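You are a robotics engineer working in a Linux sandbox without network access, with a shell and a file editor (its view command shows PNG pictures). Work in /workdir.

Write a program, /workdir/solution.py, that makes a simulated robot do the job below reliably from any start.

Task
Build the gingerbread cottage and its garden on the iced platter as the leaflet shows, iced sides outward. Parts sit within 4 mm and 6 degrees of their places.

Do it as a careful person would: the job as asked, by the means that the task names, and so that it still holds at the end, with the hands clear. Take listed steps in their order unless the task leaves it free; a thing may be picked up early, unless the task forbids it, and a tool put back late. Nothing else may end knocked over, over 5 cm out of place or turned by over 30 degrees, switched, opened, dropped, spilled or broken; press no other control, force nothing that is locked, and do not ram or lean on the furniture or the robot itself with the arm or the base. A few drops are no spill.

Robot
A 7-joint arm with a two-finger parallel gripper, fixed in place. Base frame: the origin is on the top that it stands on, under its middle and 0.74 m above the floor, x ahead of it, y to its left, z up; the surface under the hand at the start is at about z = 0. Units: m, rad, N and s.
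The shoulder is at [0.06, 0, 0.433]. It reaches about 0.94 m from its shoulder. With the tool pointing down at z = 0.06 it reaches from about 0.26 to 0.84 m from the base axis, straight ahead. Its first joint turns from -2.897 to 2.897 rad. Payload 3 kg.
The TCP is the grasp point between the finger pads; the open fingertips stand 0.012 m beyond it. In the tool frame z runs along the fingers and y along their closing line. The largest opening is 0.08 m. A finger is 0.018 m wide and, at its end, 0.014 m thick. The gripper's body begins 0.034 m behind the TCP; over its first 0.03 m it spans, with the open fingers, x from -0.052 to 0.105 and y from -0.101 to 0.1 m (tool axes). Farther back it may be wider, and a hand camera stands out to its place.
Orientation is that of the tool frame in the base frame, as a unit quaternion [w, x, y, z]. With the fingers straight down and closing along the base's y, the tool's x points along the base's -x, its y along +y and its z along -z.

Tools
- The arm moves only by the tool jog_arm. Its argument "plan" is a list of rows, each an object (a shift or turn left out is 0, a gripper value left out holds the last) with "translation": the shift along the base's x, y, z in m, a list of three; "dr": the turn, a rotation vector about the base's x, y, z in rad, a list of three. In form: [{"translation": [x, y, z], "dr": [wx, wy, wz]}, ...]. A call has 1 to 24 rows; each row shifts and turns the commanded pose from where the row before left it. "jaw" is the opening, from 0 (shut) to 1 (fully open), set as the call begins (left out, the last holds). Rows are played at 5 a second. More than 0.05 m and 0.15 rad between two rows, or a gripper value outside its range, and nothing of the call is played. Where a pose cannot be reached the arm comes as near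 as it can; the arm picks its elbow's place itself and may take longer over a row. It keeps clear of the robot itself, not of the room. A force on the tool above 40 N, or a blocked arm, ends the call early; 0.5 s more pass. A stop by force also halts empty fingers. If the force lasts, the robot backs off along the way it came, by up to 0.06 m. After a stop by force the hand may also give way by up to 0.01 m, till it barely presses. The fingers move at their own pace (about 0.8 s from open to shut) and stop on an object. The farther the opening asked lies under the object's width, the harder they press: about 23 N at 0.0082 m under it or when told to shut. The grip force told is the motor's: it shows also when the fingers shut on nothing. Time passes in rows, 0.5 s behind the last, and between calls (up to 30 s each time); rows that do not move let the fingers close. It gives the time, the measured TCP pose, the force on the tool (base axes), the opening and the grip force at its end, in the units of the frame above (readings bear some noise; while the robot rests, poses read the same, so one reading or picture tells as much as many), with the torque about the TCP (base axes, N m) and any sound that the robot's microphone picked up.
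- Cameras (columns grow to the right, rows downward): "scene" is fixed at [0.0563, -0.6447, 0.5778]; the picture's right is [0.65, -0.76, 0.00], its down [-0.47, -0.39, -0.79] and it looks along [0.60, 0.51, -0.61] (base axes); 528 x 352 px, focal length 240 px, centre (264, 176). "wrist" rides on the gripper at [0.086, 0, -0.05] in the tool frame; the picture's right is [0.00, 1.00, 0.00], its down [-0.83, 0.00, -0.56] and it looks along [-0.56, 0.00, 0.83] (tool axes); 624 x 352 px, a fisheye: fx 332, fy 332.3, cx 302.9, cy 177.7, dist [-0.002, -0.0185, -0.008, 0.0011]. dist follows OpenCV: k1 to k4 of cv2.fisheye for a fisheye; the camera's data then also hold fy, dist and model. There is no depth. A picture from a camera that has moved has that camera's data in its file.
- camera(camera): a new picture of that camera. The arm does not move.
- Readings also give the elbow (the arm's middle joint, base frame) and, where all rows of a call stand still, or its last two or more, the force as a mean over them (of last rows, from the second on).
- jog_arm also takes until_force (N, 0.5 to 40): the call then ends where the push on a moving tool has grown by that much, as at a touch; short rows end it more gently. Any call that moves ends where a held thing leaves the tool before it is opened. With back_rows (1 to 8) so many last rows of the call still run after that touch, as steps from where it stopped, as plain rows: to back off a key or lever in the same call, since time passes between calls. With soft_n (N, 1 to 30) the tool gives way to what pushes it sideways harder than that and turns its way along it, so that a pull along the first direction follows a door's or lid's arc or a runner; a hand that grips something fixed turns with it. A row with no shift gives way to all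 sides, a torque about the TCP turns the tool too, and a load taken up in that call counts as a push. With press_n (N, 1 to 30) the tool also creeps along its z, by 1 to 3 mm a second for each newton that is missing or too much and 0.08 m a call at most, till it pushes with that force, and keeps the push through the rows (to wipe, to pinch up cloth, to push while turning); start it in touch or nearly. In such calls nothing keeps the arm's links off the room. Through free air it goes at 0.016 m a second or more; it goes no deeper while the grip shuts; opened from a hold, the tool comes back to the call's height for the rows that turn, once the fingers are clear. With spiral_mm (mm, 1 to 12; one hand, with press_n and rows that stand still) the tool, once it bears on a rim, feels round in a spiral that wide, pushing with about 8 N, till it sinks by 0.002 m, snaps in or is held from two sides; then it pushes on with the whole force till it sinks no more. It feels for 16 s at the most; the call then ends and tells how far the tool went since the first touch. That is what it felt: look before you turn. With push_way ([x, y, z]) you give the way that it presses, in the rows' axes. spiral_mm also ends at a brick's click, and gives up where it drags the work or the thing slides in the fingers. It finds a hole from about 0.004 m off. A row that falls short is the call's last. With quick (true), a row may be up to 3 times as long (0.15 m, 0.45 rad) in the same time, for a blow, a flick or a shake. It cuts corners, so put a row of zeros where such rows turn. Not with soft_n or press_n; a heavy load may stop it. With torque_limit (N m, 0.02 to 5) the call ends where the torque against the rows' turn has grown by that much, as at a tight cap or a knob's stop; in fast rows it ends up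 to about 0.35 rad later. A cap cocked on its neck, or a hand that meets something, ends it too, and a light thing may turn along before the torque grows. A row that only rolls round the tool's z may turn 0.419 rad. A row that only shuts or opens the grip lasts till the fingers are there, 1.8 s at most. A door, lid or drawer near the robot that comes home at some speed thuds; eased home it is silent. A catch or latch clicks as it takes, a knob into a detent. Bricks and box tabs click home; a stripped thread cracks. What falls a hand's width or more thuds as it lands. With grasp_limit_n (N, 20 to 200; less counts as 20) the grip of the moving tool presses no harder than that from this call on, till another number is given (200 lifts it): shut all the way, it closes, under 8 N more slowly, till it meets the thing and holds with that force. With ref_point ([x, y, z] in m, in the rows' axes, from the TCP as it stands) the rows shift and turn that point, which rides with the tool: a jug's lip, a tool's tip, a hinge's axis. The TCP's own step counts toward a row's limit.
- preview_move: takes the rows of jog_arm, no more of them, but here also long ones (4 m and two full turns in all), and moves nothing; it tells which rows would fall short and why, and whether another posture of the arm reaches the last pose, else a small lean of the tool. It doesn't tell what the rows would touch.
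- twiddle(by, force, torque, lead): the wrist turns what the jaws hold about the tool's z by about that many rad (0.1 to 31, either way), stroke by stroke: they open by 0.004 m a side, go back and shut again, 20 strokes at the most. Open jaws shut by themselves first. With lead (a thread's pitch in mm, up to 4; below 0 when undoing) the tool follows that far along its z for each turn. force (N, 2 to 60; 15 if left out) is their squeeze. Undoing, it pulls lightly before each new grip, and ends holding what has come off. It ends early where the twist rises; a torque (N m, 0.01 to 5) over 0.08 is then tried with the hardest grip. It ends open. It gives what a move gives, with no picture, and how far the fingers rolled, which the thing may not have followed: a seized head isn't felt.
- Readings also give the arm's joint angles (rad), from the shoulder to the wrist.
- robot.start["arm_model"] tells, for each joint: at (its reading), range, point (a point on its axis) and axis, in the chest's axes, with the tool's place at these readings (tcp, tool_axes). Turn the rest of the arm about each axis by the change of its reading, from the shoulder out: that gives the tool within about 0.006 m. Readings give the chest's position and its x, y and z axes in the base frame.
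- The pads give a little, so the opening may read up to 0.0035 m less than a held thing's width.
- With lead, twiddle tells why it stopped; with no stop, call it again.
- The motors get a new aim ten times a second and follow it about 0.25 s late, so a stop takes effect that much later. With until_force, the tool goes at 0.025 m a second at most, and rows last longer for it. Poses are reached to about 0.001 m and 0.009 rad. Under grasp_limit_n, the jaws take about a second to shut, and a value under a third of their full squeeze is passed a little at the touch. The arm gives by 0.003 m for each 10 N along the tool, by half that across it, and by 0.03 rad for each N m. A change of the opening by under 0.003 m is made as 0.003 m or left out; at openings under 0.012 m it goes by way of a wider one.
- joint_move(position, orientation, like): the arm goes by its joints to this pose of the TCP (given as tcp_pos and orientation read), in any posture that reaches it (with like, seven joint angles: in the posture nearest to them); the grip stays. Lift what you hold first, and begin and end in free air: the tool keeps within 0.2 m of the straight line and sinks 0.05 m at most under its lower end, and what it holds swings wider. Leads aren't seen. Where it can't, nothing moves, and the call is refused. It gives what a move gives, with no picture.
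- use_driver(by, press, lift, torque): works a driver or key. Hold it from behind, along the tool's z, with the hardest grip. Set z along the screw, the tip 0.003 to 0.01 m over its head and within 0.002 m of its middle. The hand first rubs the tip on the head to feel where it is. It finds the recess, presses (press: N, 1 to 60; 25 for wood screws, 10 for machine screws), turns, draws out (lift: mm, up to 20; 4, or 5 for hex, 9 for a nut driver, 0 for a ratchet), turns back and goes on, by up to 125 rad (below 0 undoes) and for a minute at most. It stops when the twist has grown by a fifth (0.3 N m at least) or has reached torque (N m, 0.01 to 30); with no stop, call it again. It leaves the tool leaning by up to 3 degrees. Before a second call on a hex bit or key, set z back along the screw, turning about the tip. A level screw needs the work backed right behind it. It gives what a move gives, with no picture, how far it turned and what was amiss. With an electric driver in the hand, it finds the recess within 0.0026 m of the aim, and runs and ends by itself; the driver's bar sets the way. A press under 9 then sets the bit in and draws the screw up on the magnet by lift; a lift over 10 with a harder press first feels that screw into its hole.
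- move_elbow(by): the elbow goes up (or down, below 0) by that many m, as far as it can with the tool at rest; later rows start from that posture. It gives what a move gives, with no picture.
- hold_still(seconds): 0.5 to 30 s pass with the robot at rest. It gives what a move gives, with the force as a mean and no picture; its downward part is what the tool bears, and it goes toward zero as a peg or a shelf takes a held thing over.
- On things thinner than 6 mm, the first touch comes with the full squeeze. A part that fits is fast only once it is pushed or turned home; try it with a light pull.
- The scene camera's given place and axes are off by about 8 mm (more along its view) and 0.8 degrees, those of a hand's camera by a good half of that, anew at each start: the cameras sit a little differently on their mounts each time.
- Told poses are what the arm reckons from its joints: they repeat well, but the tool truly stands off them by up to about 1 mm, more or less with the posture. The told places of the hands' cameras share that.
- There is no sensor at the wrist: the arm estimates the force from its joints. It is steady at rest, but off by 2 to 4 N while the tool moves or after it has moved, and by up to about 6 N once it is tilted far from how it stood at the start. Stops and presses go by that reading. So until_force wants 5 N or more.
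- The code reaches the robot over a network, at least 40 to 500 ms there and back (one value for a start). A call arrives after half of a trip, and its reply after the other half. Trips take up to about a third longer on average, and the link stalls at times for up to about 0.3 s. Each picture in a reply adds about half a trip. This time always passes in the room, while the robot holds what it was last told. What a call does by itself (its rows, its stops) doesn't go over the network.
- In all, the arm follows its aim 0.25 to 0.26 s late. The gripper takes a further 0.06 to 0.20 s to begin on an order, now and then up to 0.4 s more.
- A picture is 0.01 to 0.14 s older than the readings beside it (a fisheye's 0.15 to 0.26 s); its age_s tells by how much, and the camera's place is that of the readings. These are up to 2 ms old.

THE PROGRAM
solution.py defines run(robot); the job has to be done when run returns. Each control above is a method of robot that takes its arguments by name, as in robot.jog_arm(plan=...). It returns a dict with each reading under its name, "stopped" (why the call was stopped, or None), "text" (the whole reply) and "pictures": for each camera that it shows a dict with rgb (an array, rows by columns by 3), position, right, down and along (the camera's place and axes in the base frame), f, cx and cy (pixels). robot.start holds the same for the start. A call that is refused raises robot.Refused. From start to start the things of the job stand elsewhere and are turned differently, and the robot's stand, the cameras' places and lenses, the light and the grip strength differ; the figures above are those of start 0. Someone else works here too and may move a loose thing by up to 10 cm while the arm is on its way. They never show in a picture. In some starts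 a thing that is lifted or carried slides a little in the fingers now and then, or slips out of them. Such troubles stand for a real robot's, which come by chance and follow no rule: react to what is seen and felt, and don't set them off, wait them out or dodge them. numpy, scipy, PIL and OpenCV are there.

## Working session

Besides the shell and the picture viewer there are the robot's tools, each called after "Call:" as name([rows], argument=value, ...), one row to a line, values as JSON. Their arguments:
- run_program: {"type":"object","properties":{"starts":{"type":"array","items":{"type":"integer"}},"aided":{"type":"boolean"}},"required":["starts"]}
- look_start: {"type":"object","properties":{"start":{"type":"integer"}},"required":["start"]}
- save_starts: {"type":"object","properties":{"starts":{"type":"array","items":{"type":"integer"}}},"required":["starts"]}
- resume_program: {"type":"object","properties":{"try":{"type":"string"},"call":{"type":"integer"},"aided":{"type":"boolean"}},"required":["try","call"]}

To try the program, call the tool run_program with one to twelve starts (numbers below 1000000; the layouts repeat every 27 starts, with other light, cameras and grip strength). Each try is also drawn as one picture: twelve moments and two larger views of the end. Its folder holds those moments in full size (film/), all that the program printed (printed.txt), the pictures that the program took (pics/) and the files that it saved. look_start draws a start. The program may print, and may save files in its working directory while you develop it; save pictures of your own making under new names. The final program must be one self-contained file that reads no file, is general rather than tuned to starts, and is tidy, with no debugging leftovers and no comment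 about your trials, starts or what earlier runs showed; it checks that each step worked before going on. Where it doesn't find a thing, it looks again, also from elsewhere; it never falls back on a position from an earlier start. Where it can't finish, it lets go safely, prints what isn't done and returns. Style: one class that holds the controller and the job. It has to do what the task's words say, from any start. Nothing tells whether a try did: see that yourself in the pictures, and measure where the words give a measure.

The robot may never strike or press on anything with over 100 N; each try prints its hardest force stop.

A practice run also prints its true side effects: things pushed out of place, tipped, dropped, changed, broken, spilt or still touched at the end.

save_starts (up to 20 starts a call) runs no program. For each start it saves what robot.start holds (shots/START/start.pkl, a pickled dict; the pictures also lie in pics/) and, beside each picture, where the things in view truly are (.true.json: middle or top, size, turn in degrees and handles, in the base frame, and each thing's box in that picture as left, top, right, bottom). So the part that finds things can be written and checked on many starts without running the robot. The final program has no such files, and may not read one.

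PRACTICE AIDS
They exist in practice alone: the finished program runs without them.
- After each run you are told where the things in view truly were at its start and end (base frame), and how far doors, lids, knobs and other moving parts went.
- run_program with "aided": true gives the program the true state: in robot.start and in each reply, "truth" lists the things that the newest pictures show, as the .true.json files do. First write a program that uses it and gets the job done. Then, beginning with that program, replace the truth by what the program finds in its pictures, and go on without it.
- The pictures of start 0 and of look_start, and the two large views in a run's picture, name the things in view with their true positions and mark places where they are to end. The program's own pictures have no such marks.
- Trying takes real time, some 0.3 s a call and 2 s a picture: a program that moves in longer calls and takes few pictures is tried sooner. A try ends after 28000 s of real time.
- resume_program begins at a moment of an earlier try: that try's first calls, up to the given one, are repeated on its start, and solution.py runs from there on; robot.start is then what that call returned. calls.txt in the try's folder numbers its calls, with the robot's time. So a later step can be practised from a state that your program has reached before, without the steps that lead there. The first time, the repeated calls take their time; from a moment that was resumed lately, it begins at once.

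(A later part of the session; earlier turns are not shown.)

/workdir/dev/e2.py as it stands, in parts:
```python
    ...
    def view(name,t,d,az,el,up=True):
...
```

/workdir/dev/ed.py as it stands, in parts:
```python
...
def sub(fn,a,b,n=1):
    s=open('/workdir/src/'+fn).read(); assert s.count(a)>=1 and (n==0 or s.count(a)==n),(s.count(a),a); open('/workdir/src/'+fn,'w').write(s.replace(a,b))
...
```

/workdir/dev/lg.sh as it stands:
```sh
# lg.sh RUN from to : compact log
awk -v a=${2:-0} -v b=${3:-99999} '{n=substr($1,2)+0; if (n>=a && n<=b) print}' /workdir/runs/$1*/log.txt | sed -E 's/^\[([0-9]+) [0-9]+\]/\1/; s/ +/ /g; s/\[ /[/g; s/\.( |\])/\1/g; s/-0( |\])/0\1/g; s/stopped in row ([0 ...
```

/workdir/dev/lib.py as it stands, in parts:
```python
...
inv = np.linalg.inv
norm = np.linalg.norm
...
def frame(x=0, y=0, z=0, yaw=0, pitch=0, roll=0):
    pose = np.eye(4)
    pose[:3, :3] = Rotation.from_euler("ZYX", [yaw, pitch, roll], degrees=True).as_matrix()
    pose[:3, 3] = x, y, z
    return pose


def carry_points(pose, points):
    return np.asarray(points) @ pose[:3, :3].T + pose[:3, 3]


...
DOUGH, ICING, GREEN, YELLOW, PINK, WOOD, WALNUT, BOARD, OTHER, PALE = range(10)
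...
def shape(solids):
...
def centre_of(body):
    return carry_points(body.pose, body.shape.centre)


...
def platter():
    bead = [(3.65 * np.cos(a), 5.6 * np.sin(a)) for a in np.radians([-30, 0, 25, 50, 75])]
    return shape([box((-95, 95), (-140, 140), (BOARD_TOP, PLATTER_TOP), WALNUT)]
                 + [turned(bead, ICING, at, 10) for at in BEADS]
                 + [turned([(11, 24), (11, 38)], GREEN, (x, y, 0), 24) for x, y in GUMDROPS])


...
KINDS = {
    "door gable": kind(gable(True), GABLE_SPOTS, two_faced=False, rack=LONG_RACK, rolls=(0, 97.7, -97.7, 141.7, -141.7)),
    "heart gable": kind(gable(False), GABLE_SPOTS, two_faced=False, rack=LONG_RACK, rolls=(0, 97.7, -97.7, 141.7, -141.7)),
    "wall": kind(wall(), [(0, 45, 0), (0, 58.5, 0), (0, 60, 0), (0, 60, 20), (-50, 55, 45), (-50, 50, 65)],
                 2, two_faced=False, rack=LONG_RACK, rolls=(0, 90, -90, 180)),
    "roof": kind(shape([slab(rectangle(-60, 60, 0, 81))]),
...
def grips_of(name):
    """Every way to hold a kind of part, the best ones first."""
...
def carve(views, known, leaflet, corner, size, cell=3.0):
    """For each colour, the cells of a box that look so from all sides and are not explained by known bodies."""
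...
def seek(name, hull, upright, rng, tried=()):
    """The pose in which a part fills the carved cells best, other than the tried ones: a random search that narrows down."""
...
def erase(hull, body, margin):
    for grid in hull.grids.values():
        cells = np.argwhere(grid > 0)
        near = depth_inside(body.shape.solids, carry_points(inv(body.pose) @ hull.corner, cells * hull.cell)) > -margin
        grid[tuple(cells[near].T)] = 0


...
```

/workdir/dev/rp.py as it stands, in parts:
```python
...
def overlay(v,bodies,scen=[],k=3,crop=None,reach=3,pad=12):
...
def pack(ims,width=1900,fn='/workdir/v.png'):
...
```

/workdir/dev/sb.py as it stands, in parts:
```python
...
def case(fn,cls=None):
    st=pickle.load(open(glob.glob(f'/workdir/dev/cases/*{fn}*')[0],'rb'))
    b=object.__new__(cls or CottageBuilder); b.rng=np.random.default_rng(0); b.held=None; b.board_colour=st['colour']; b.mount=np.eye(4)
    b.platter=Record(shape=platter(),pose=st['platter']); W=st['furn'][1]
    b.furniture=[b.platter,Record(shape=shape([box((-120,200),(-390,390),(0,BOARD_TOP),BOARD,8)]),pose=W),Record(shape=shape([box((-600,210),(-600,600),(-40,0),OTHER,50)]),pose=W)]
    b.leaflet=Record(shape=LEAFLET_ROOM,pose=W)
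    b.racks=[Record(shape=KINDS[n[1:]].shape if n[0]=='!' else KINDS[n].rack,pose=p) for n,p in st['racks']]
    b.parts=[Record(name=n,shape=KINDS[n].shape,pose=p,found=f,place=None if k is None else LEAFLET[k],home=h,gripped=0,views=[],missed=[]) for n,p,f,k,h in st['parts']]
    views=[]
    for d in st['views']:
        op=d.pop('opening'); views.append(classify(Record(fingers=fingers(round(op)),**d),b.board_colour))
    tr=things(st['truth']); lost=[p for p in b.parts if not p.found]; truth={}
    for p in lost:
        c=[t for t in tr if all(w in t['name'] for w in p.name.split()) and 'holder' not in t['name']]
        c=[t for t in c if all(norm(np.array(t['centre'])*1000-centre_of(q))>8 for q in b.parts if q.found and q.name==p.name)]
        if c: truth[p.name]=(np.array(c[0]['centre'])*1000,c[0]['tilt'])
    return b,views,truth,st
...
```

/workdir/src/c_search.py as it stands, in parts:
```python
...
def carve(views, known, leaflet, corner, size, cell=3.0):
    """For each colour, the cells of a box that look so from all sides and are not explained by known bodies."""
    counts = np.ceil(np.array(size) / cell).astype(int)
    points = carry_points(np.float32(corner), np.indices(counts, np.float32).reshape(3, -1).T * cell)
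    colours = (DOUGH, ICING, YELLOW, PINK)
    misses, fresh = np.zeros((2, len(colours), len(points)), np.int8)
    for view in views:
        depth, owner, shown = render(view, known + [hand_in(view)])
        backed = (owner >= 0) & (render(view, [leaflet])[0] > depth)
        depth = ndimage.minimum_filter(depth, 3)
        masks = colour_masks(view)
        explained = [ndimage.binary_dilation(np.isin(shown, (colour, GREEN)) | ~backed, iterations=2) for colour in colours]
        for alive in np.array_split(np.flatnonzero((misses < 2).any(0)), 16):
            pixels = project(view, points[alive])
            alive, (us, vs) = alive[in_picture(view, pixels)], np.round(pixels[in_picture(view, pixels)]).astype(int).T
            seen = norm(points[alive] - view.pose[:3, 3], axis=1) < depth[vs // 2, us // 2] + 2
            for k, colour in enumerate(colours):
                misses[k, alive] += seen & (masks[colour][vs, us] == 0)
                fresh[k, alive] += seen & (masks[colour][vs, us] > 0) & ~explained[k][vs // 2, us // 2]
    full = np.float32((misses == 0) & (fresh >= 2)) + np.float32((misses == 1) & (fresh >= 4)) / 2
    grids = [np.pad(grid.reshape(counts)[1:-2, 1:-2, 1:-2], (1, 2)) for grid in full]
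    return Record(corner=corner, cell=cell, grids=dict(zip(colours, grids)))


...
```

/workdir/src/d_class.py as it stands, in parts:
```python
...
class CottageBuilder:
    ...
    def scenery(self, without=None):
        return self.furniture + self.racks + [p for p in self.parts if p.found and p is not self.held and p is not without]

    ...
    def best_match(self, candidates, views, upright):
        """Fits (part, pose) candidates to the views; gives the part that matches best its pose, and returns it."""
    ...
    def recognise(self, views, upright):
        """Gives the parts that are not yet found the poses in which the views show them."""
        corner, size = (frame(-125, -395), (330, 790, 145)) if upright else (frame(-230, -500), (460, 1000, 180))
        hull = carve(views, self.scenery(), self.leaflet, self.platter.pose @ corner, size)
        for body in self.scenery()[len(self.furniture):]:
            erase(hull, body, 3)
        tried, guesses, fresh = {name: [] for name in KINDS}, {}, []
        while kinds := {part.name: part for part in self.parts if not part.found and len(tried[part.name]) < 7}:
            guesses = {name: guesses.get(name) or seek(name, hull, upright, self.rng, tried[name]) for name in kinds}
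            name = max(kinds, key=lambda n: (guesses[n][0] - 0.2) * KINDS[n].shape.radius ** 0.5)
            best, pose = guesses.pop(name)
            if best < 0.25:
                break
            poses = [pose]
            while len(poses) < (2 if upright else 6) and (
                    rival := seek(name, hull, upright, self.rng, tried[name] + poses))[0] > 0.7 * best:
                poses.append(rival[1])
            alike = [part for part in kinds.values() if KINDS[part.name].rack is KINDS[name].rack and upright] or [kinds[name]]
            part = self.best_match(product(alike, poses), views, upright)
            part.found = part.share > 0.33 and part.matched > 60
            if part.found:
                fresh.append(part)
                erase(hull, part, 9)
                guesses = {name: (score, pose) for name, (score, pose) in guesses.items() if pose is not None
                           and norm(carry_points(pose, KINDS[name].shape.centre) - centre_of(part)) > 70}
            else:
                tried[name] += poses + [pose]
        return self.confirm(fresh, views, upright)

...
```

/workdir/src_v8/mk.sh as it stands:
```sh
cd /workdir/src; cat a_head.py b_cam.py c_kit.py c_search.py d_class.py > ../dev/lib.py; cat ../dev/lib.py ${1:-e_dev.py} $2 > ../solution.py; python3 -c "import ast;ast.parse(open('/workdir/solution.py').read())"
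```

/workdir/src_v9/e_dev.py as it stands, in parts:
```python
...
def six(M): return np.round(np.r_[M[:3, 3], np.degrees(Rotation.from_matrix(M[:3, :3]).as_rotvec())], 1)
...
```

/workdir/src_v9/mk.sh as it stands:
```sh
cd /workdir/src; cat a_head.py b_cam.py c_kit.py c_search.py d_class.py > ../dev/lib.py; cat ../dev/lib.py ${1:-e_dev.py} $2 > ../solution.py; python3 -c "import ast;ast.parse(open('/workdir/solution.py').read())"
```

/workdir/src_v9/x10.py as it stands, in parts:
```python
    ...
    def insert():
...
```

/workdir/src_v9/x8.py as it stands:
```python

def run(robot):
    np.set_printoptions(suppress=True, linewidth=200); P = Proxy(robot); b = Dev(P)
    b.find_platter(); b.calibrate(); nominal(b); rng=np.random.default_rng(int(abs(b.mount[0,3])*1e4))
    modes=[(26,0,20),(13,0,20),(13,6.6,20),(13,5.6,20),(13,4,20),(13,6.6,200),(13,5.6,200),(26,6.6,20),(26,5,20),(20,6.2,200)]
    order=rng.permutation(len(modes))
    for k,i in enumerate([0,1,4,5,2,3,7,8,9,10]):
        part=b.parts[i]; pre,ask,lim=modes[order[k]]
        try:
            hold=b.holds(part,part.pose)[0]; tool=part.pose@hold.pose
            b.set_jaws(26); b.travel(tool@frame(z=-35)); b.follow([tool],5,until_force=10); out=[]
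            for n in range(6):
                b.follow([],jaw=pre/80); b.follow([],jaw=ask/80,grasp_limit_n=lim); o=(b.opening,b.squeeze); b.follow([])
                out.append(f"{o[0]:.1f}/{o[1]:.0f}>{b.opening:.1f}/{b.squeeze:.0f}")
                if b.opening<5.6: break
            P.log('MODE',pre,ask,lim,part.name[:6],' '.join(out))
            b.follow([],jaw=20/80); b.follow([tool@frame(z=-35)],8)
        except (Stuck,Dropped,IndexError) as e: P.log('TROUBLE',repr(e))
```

View /workdir/v.png

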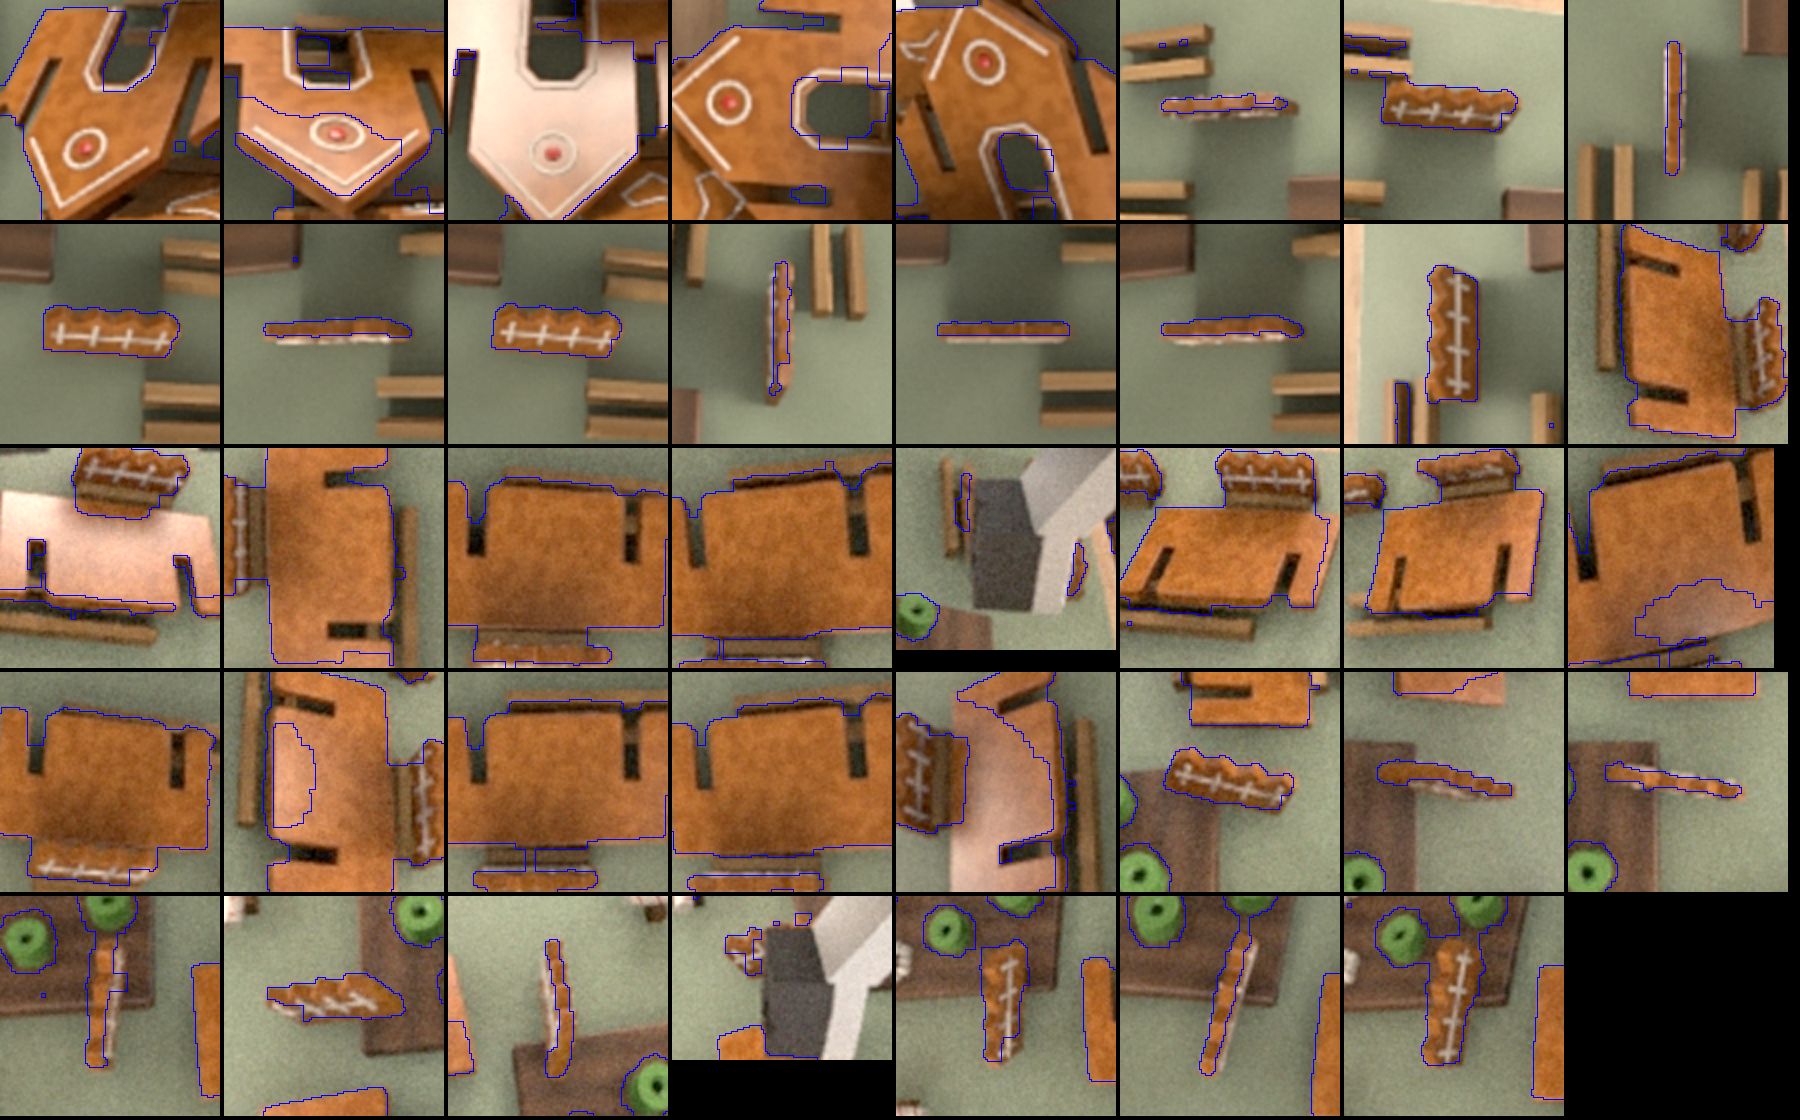

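```bash
cd /workdir/dev; cat > t75.py <<'E'
from sb import *
# carve quality and recognise result on cases
files=[f.split('/')[-1][:-4] for f in sorted(glob.glob('cases/*.pkl'))]
sel=[f for f in files if any(a in f for a in sys.argv[1:])]
for fn in sel:
    b,views,truth,st=case(fn); t=time.time()
    if not truth: continue
    old=[(n,round(norm(carry_points(p,KINDS[n].shape.centre)-truth[n][0])),round(s,2)) for n,p,s,m in st['res'] if n in truth]
    r=b.recognise(views,False)
    new=[(p.name,round(norm(centre_of(p)-truth[p.name][0])),round(p.share,2),p.matched) for p in r if p.name in truth]
    f=lambda l:' '.join('%s:%s'%(x[0][:5],'/'.join(map(str,x[1:]))) for x in l) or '-'
    print(fn[9:],len(views),list(truth)[0][:6],'old',f(old),'new',f(new),'%.0fs'%(time.time()-t),flush=True)
E
cat > /tmp/e.py <<'E'
import sys; sys.path.insert(0,'/workdir/dev')
from ed import *
sub('c_search.py','''        for alive in np.array_split(''','''        gleam = (view.like[PALE] > 0.4) | (view.like[BOARD] > 0.5)
        gleam = (gleam & (view.tone[..., 2] > 0.8))[::2, ::2] & np.isin(shown, (BOARD, WALNUT, DOUGH))
        excused = [ndimage.binary_dilation(gleam) & (colour != ICING) for colour in colours]
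        for alive in np.array_split(''')
sub('c_search.py','misses[k, alive] += seen & (masks[colour][vs, us] == 0)','misses[k, alive] += seen & (masks[colour][vs, us] == 0) & ~excused[k][vs // 2, us // 2]')
E
python3 /tmp/e.py; sh ../src/mk.sh; OMP_NUM_THREADS=1 python3 t75.py 216_0061 216_1034 216_1066 216_0557 223_0417 223_0461 223_0685 223_0792
```

```text
216_0061 5 door g old - new door :1/0.71/1347 11s
216_0557 10 roof old - new roof:1/0.82/1121 16s
216_1034 10 fence old - new fence:1/0.75/1297 15s
216_1066 10 fence old - new fence:8/0.73/1034 14s
223_0417 5 wall old - new wall:3/0.7/947 11s
223_0461 10 wall old - new wall:3/0.67/1400 17s
223_0685 5 fence old - new - 9s
223_0792 5 fence old - new fence:149/0.52/224 8s
```

```bash
cd /workdir/dev; cat > t76.py <<'E'
from sb import *
b,views,truth,st=case(sys.argv[1]); name=list(truth)[0]; c=truth[name][0]
corner,size=frame(-230,-500),(460,1000,180)
hull=carve(views,b.scenery(),b.leaflet,b.platter.pose@corner,size)
for body in b.scenery()[3:]: erase(hull,body,3)
g=hull.grids[KINDS[name].colour]; i=(carry_points(inv(hull.corner),c)/3).astype(int)
print('cells',(g==1).sum(),(g==.5).sum(),'near',[(g[i[0]-15:i[0]+15,i[1]-15:i[1]+15]==v).sum() for v in (1,.5)])
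part=[p for p in b.parts if not p.found][0]; tried=[]; ims=[]
for k in range(6):
    s,p=seek(name,hull,False,b.rng,tried); tried.append(p); part.pose=p; e0=norm(centre_of(part)-c)
    b.best_match([(part,p)],views,False); print(round(s,2),b.platter.pose is None or six(inv(b.platter.pose)@p),round(e0),'->',round(norm(centre_of(part)-c)),round(part.share,2),part.matched)
    if k==0: ims+=[overlay(v,[part],b.scenery(),k=3,pad=25) for v in views]
sub=g[i[0]-20:i[0]+20,i[1]-20:i[1]+20,:30]
ims+=[cv2.resize(np.repeat(np.uint8(np.clip(sub.sum(a)*40,0,255))[...,None],3,2),None,fx=6,fy=6,interpolation=0) for a in range(3)]
pack(ims,1500)
E
OMP_NUM_THREADS=1 python3 t76.py 223_0685
```

```text
cells 10299 2969 near [np.int64(635), np.int64(170)]
0.95 [109.2 241.3  27.3 -79.6 -48.3 -38.8] 140 -> 145 0.14 107
0.94 [108.7 234.9  25.5 -46.7  65.   87.3] 132 -> 137 0.15 107
0.93 [105.9 240.1  26.6 -71.8 -61.6 -73.6] 139 -> 145 0.18 137
0.92 [106.9 241.3  22.8  19.  100.1  13.2] 124 -> 132 0.34 138
0.91 [106.2 239.   18.9 -46.3 -28.7 -78.3] 133 -> 134 0.13 93
0.94 [ 105.2  246.3   37.1 -148.6  -61.2  -56.6] 134 -> 135 0.12 102
```

View /workdir/v.png

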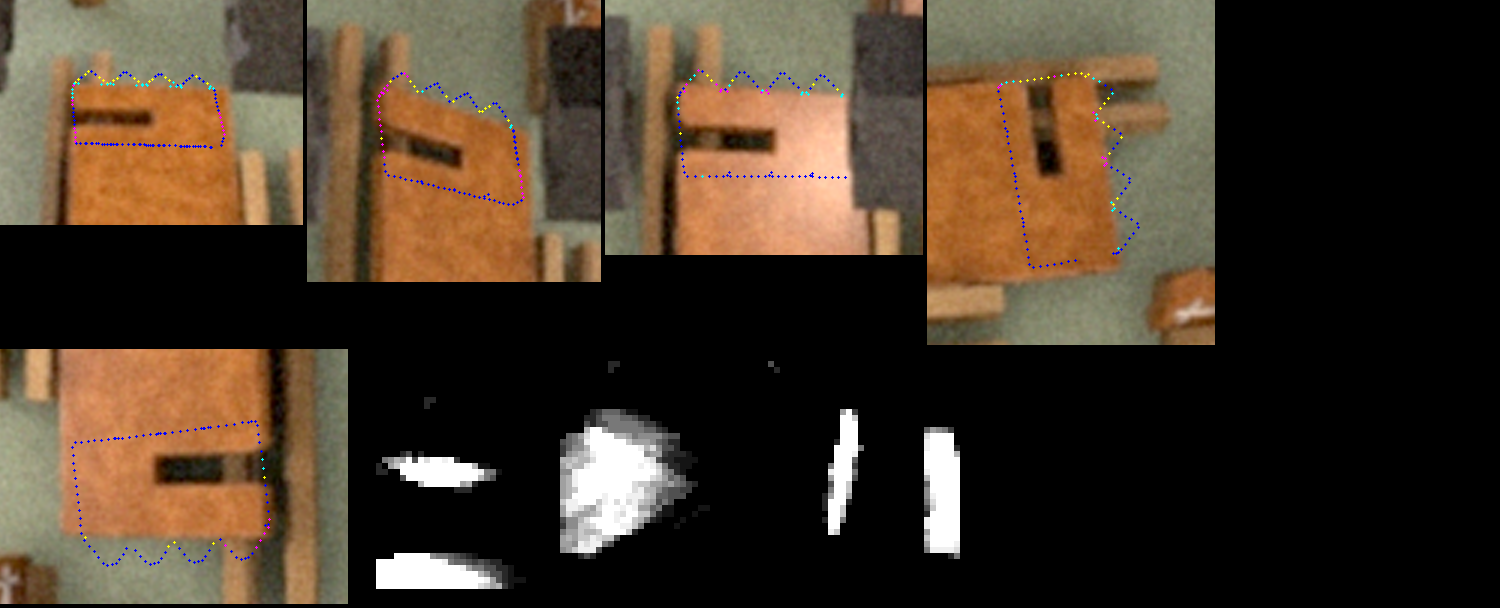

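```bash
cd /workdir/dev; cat > /tmp/e.py <<'E'
import sys; sys.path.insert(0,'/workdir/dev')
from ed import *
sub('d_class.py','''            part = self.best_match(product(alike, poses), views, upright)
''','''            last = [] if upright or kinds[name].pose is None else [kinds[name].pose]
            part = self.best_match(product(alike, poses + last), views, upright)
''')
E
python3 /tmp/e.py; sh ../src/mk.sh; ls cases | cut -c1-12 | uniq -c; ps aux | grep dump.py | grep -v grep | awk '{print $2,$NF}'; cat > t77.py <<'E'
from sb import *
for name in KINDS:
    g=[h for h in grips_of(name) if not h.by_faces and h.pose[0,2]<-0.99 and h.pose[1,1]+h.pose[2,1]*1.001>0]
    seen={}
    for h in g:
        ang=round(np.degrees(np.arctan2(h.pose[2,1],h.pose[1,1]))); seen.setdefault(ang,set()).add((round(h.pose[1,3]),round(h.pose[2,3]),round(h.width)))
    print(name,len(grips_of(name)))
    for a in sorted(seen): print('   ',a,' '.join('%d,%d:%d'%x for x in sorted(seen[a])))
E
OMP_NUM_THREADS=1 python3 t77.py | cut -c1-220
```

```text
     46 041_start216
      7 041_start218
     37 041_start223
     14 041_start238
15760 041_start238
15830 041_start218
door gable 929
    0 0,84:71
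    90 -63,33:67 63,33:67
heart gable 999
    0 0,84:71
    90 -63,33:67 63,33:67
wall 1826
    90 -53,33:66 -47,33:66 -41,33:66 -35,33:66 -31,33:66 -29,33:66 -25,33:66 -23,33:66 -19,33:66 -17,33:66 -13,33:66 -11,33:66 -7,33:66 -5,33:66 -1,33:66 1,33:66 5,33:66 7,33:66 11,33:66 13,33:66 17,33:66 19,33:66 23,33:
roof 920
candy stick 332
forked tree 1848
    -30 -3,55:56 0,60:56 3,65:56
    -15 -1,55:56 0,4:45 0,60:56 1,7:45 2,66:56
    0 0,5:44 0,11:44 0,55:56 0,59:56 0,61:56 0,65:56
    15 -2,66:56 -1,7:45 0,4:45 0,60:56 1,55:56
    30 -3,65:56 0,60:56 3,55:56
    45 -4,64:56 -3,63:56 0,60:56 1,59:56
    135 -1,59:56 0,60:56 3,63:56 4,64:56
arched tree 1911
    -30 -3,55:56 0,60:56 3,65:56
    -15 -1,55:56 0,4:45 0,60:56 1,7:45 2,66:56
    0 0,5:44 0,6:44 0,11:44 0,12:44 0,55:56 0,59:56 0,61:56 0,65:56
    15 -2,66:56 -1,7:45 0,4:45 0,60:56 1,55:56
    30 -3,65:56 0,60:56 3,55:56
    45 -4,64:56 -3,63:56 0,60:56 1,59:56
    135 -1,59:56 0,60:56 3,63:56 4,64:56
fence 1794
    -30 0,15:67 2,18:67
    0 0,5:60 0,6:60 0,11:60 0,12:60 0,17:60 0,18:60 0,23:60 0,24:60 0,29:60 0,30:60
    30 -2,18:67 -1,16:67
    45 -12,20:54 -11,19:54
    60 -20,20:45 -17,18:45
    75 -27,19:39 -25,19:39
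    90 -25,19:38 -20,19:38 -10,19:38 -5,19:38 5,19:38 10,19:38 20,19:38 25,19:39
    105 25,19:39 27,19:39
    120 17,18:45 20,20:45
    135 11,19:54 12,20:54
yellow lollipop 1624
    -30 -2,51:25 -1,54:25 1,56:25 2,59:25
    -15 -1,51:25 0,54:25 0,56:25 1,59:25
    0 0,5:5 0,9:5 0,11:5 0,15:5 0,17:5 0,21:5 0,23:5 0,27:5 0,29:5 0,33:5 0,52:26 0,58:26
    15 -1,59:25 0,54:25 0,56:25 1,51:25
    30 -2,59:25 -1,56:25 1,54:25 2,51:25
    45 -2,57:26 0,54:26
    90 -3,34:68 3,34:68
    135 0,54:26 2,57:26
pink lollipop 1624
    -30 -2,51:25 -1,54:25 1,56:25 2,59:25
    -15 -1,51:25 0,54:25 0,56:25 1,59:25
    0 0,5:5 0,9:5 0,11:5 0,15:5 0,17:5 0,21:5 0,23:5 0,27:5 0,29:5 0,33:5 0,52:26 0,58:26
    15 -1,59:25 0,54:25 0,56:25 1,51:25
    30 -2,59:25 -1,56:25 1,54:25 2,51:25
    45 -2,57:26 0,54:26
    90 -3,34:68 3,34:68
    135 0,54:26 2,57:26
```

```bash
cd /workdir; for f in src/x7.py src/x8.py src/x9.py src/x10.py src/x12.py; do echo "$f: $(grep -c roof $f) $(grep -m2 -o "'[a-z ]*lollipop'\|'roof'\|'wall'" $f | tr '\n' ' ')"; done; cat dev/drops.py | head -60; cat dev/cover.py
```

```text
src/x7.py: 0 
src/x8.py: 0 
src/x9.py: 0 'yellow lollipop' 'pink lollipop' 
src/x10.py: 0 'yellow lollipop' 'pink lollipop' 
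src/x12.py: 9 'roof' 
# offline rigid-body drops along the nominal carries -> drops.pkl: (step, pose in platter frame, share of the way)
from rp import *
C=load('037_start204'); b=rebuild(C); del C; W=b.platter.pose; rng=np.random.default_rng(int(sys.argv[1])); N=40
LO=np.array([-260,-460,-10.]); CELL=2.0; DIM=(260,460,110)
def sdf():
    g=np.full(DIM,-8,np.float32)
    for body in b.obstacles():
        P=inv(W)@body.pose
        for s in body.shape.solids:
            c=carry_points(P,s.corners); lo=np.clip(((c.min(0)-6-LO)/CELL).astype(int),0,DIM); hi=np.clip(((c.max(0)+8-LO)/CELL).astype(int),0,DIM)
            if (hi<=lo).any(): continue
            for x0 in range(lo[0],hi[0],20):
                x1=min(hi[0],x0+20); sh=(x1-x0,hi[1]-lo[1],hi[2]-lo[2])
                pts=(np.indices(sh,np.float32).reshape(3,-1).T+[x0,lo[1],lo[2]])*CELL+LO
                d=depth_inside([s],carry_points(inv(P),pts)).reshape(sh); sl=np.s_[x0:x1,lo[1]:hi[1],lo[2]:hi[2]]; g[sl]=np.maximum(g[sl],d)
    return g
def body_of(sh):
    pts=np.array(list(product(*[np.arange(l+.5,h,1.5) for l,h in zip(sh.low,sh.high)]))); d=depth_inside(sh.solids,pts); ins=pts[d>0]; com=ins.mean(0); r=ins-com
    I=(np.eye(3)*(r**2).sum(1).mean()-r.T@r/len(r))
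    surf=np.r_[sh.corners,sh.cloud,pts[(d>0)&(d<0.9)]]; surf=surf[np.unique(np.round(surf/(3.5,5,5)),axis=0,return_index=True)[1]]
    return com,I,surf-com
out=[]
for k in map(int,sys.argv[2].split(',')):
    nominal(b,k); part=b.parts[k]; b.held=None; b.opening=20
    hold,goal=b.plan(part,b.goals(part,LEAFLET[k])); part.in_hand=inv(hold.pose); part.grip=hold; part.slid=False; b.held=part; b.opening=8
    start=shifted(part.pose@hold.pose,16*UP); end=shifted(goal.pose,goal.way*(goal.depth+SAG+8))@hold.pose
    ja,jb=b.posture(start)[0],b.posture(end)[0]; ch=jb-ja
    way=[start]+b.route(start,end,ch[0]+ch[2]-ch[6]); fine=[]
    for A,B in zip(way,way[1:]):
        m=motion(A,B); n=int(np.ceil(max(norm(m[:3])/20,norm(m[3:])/.14,1e-9)))
        fine+=[(twist(m*(i+u)/n,A[:3,3])@A,m[:3]/n*5) for i in range(n) for u in (0,.33,.66)]
    g=sdf(); com,I,pts=body_of(part.shape); Ii=inv(I)
    idx=rng.integers(len(fine),size=N); P=np.array([inv(W)@fine[i][0]@part.in_hand@frame(roll=rng.normal(0,8),pitch=rng.normal(0,1.5)) for i in idx])
    R=P[:,:3,:3].copy(); x=P[:,:3,3]+R@com; v=np.array([W[:3,:3].T@fine[i][1] for i in idx])+rng.normal(0,15,(N,3)); w=rng.normal(0,.5,(N,3)); dt=4e-4
    for t in range(3500):
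        r=np.einsum('nij,pj->npi',R,pts); p=(r+x[:,None]-LO)/CELL
        ip=np.clip(np.rint(p).astype(int),0,np.array(DIM)-1); n_,q=np.nonzero(g[ip[...,0],ip[...,1],ip[...,2]]>-1.8)
        F=np.zeros((N,3)); T=np.zeros((N,3))
        if len(q):
            pp=p[n_,q]; d=ndimage.map_coordinates(g,pp.T,order=1,mode='nearest'); m=d>0; n_,q,pp,d=n_[m],q[m],pp[m],d[m]
            nr=-unit(np.stack([ndimage.map_coordinates(g,(pp+e*.3).T,order=1,mode='nearest')-ndimage.map_coordinates(g,(pp-e*.3).T,order=1,mode='nearest') for e in np.eye(3)],1))
            rr=r[n_,q]; vel=v[n_]+np.cross(w[n_],rr); vn=(vel*nr).sum(1); vt=vel-vn[:,None]*nr; cnt=np.bincount(n_,minlength=N)[n_]
            fn=np.maximum(1.2e5*d-260*vn,0)/cnt; ft=-unit(vt)*np.minimum(.7*fn,norm(vt,axis=1)*450/cnt)[:,None]; f=nr*fn[:,None]+ft
            np.add.at(F,n_,f); np.add.at(T,n_,np.cross(rr,f))
        v+=dt*(F-[0,0,9810]); wl=np.einsum('nji,nj->ni',R,w); Tl=np.einsum('nji,nj->ni',R,T)
        dw=(Tl-np.cross(wl,wl@I))@Ii*dt; dw=np.clip(dw,-3,3); w=np.einsum('nij,nj->ni',R,wl+dw)*(1-dt*(4 if 'stick' in part.name else 1))
        x+=dt*v; R=Rotation.from_rotvec(w*dt).as_matrix()@R
    for i in range(N):
        M=np.eye(4); M[:3,:3]=R[i]; M[:3,3]=x[i]-R[i]@com; out.append((k,M,idx[i]/len(fine),norm(v[i])))
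    print(k,part.name,len(pts),'moving',(norm(v,axis=1)>25).sum(),'tilt',np.histogram(np.degrees(np.arccos(abs(R[:,2,0]))),[0,3,15,30,45,60,91])[0],flush=True)
pickle.dump(out,open(f'drops_{sys.argv[1]}.pkl','wb'))
# planner coverage over the offline drops: cover.py RUN steps count [old]
import sys
from rp import *
C=load(sys.argv[1]); b=rebuild(C); del C; W=b.platter.pose
D=pickle.load(open('drops_1.pkl','rb'))+pickle.load(open('drops_2.pkl','rb')); fails=[]
for k in map(int,sys.argv[2].split(',')):
    res=Counter(); t0=time.time()
    for n,(kk,M,share,sp) in [(n,d) for n,d in enumerate(D) if d[0]==k][:int(sys.argv[3])]:
        c=carry_points(M,KINDS[LEAFLET[k].name].shape.centre)
        if c[2]<0 or sp>40: res['off']+=1; continue
        nominal(b,k); b.held=None; b.opening=20; p=b.parts[k]; p.pose=W@M
        for q in b.parts: q.tried=[]
        if 'stick' in p.name: p.pose=rolled_upright(p)
        goals=b.goals(p,LEAFLET[k]); tag=''
        try:
            for _ in range(5):
                if b.sits(p,LEAFLET[k]): break
                if hasattr(b,'dry'): tag+=b.dry(p,goals)
                else:
                    h,g=b.plan(p,goals); tag+=('f' if h.by_faces else 'r')+('G' if any(g is x for x in goals) else 'B' if g.depth==3 else 'R'); p.pose=shifted(g.pose,-UP*0.0)
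                    if 'stick' in p.name and not b.sits(p,LEAFLET[k]): p.pose=rolled_upright(p)
            else: tag='LOOP'
        except Stuck: tag='X'+tag+('0' if not any(b.can_hold(p,h,place(p.name,p.pose,0)) for h in grips_of(p.name)) else '+')
        res[tag]+=1
        if tag[:1] in ('X','L'): fails.append((n,tag))
    print(k,LEAFLET[k].name,'fail',sum(v for t,v in res.items() if t[:1] in ('X','L')),dict(res),round(time.time()-t0),flush=True)
print('FAILS',' '.join(f'{n}{t}' for n,t in fails))
```

```bash
cd /workdir; sh dev/lg.sh 041_start238 315 375 170 | grep -v REVIEW; grep -l -E "LOST roof" runs/*/log.txt | while read f; do echo "$f: $(grep -E 'found roof' $f | tail -n +3 | sed -E 's/.*true/true/' | uniq | head -3 | tr '\n' ';')"; done
```

```text
317 meas wall [-25.3 -85.3 23.8 -0.1 0 -89.7] d [0 0 0 0 0 0] 295 0.8 arm [-0.5 -0.2 0.2] true [-26 -86 57] y0.0 t0
317 RESULT 3:ok(76)
317 plan roof grip [0 0 58] [0 0 -1] [1 0 0] goal [-25 -105.8 86.8 -35.2 -35.2 -84.9] 0.3
321 meas roof [80.6 -285.1 11.7 -0.1 0 -0.1] d [0.6 -0.1 -0.3 -0.1 0 -0.1] 209 0.92 arm [0.4 -0.1 0 ] true [80 -286 53] y90.0 t0
326 GRIPF 23.8 7.0 true [80 -286 68] y90.0 t0
327 STOP jog_arm stopped in row 24: the held thing left the tool; the commanded pose is now the measured one [-1.5, 0.5, 0.3] []
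327 TROUBLE Dropped('it slipped from the fingers')
327 LOST roof
344 found roof [62.6 -226.6 26.2 -36.4 -83.3 -37.4] 745 0.89 true [34 -197 27] y-138.0 t90
359 found roof [62.4 -226.5 26.4 -36.5 -83.4 -37.4] 1494 0.9 true [34 -197 27] y-138.0 t90
359 NOPLAN roof 0.0
359 TROUBLE Stuck('no grip takes the roof to its place')
359 RESULT 4:FAIL(42)
359 plan forked tree grip [0 -16 64] [0 0 -1] [1 0 0] goal [-40 100 24 0 0 0] 0.5
367 meas forked tree [-85.2 209.5 10.8 -0.2 -0.1 -0.3] d [-0.2 -0.5 -1.2 -0.2 -0.1 -0.3] 179 0.76 arm [0.5 -0.3 -0.5] true [-86 209 56] y90.0 t0
373 GRIPF 23.3 7.0 true [-87 208 73] y89.0 t0
375 DROPPING forked tree 32 55 [-66.7 113.9 59.9 0 0.1 142.7]
runs/030_start110/log.txt: true [  14. -147.   29.] y-170.0 t78;
runs/030_start112/log.txt: true [ 7. 43. 67.] y138.0 t37;
runs/030_start119/log.txt: 
runs/037_start207/log.txt: 
runs/037_start208/log.txt: 
runs/038_start0/log.txt: 
runs/038_start22/log.txt: 
runs/038_start9/log.txt: true [ 105. -193.   16.] y-179.0 t90;true [  75. -193.   16.] y177.0 t90;true [  77. -193.   16.] y177.0 t90;
runs/041_start216/log.txt: true [ -76. -122.   57.] y80.0 t90;true [ -69. -113.   63.] y66.0 t80;
runs/041_start218/log.txt: 
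runs/041_start220/log.txt: true [ -79. -115.   60.] y35.0 t90;true [ -79. -115.   59.] y34.0 t90;true [ -63. -110.   65.] y13.0 t76;
runs/041_start223/log.txt: 
runs/041_start238/log.txt: 
```

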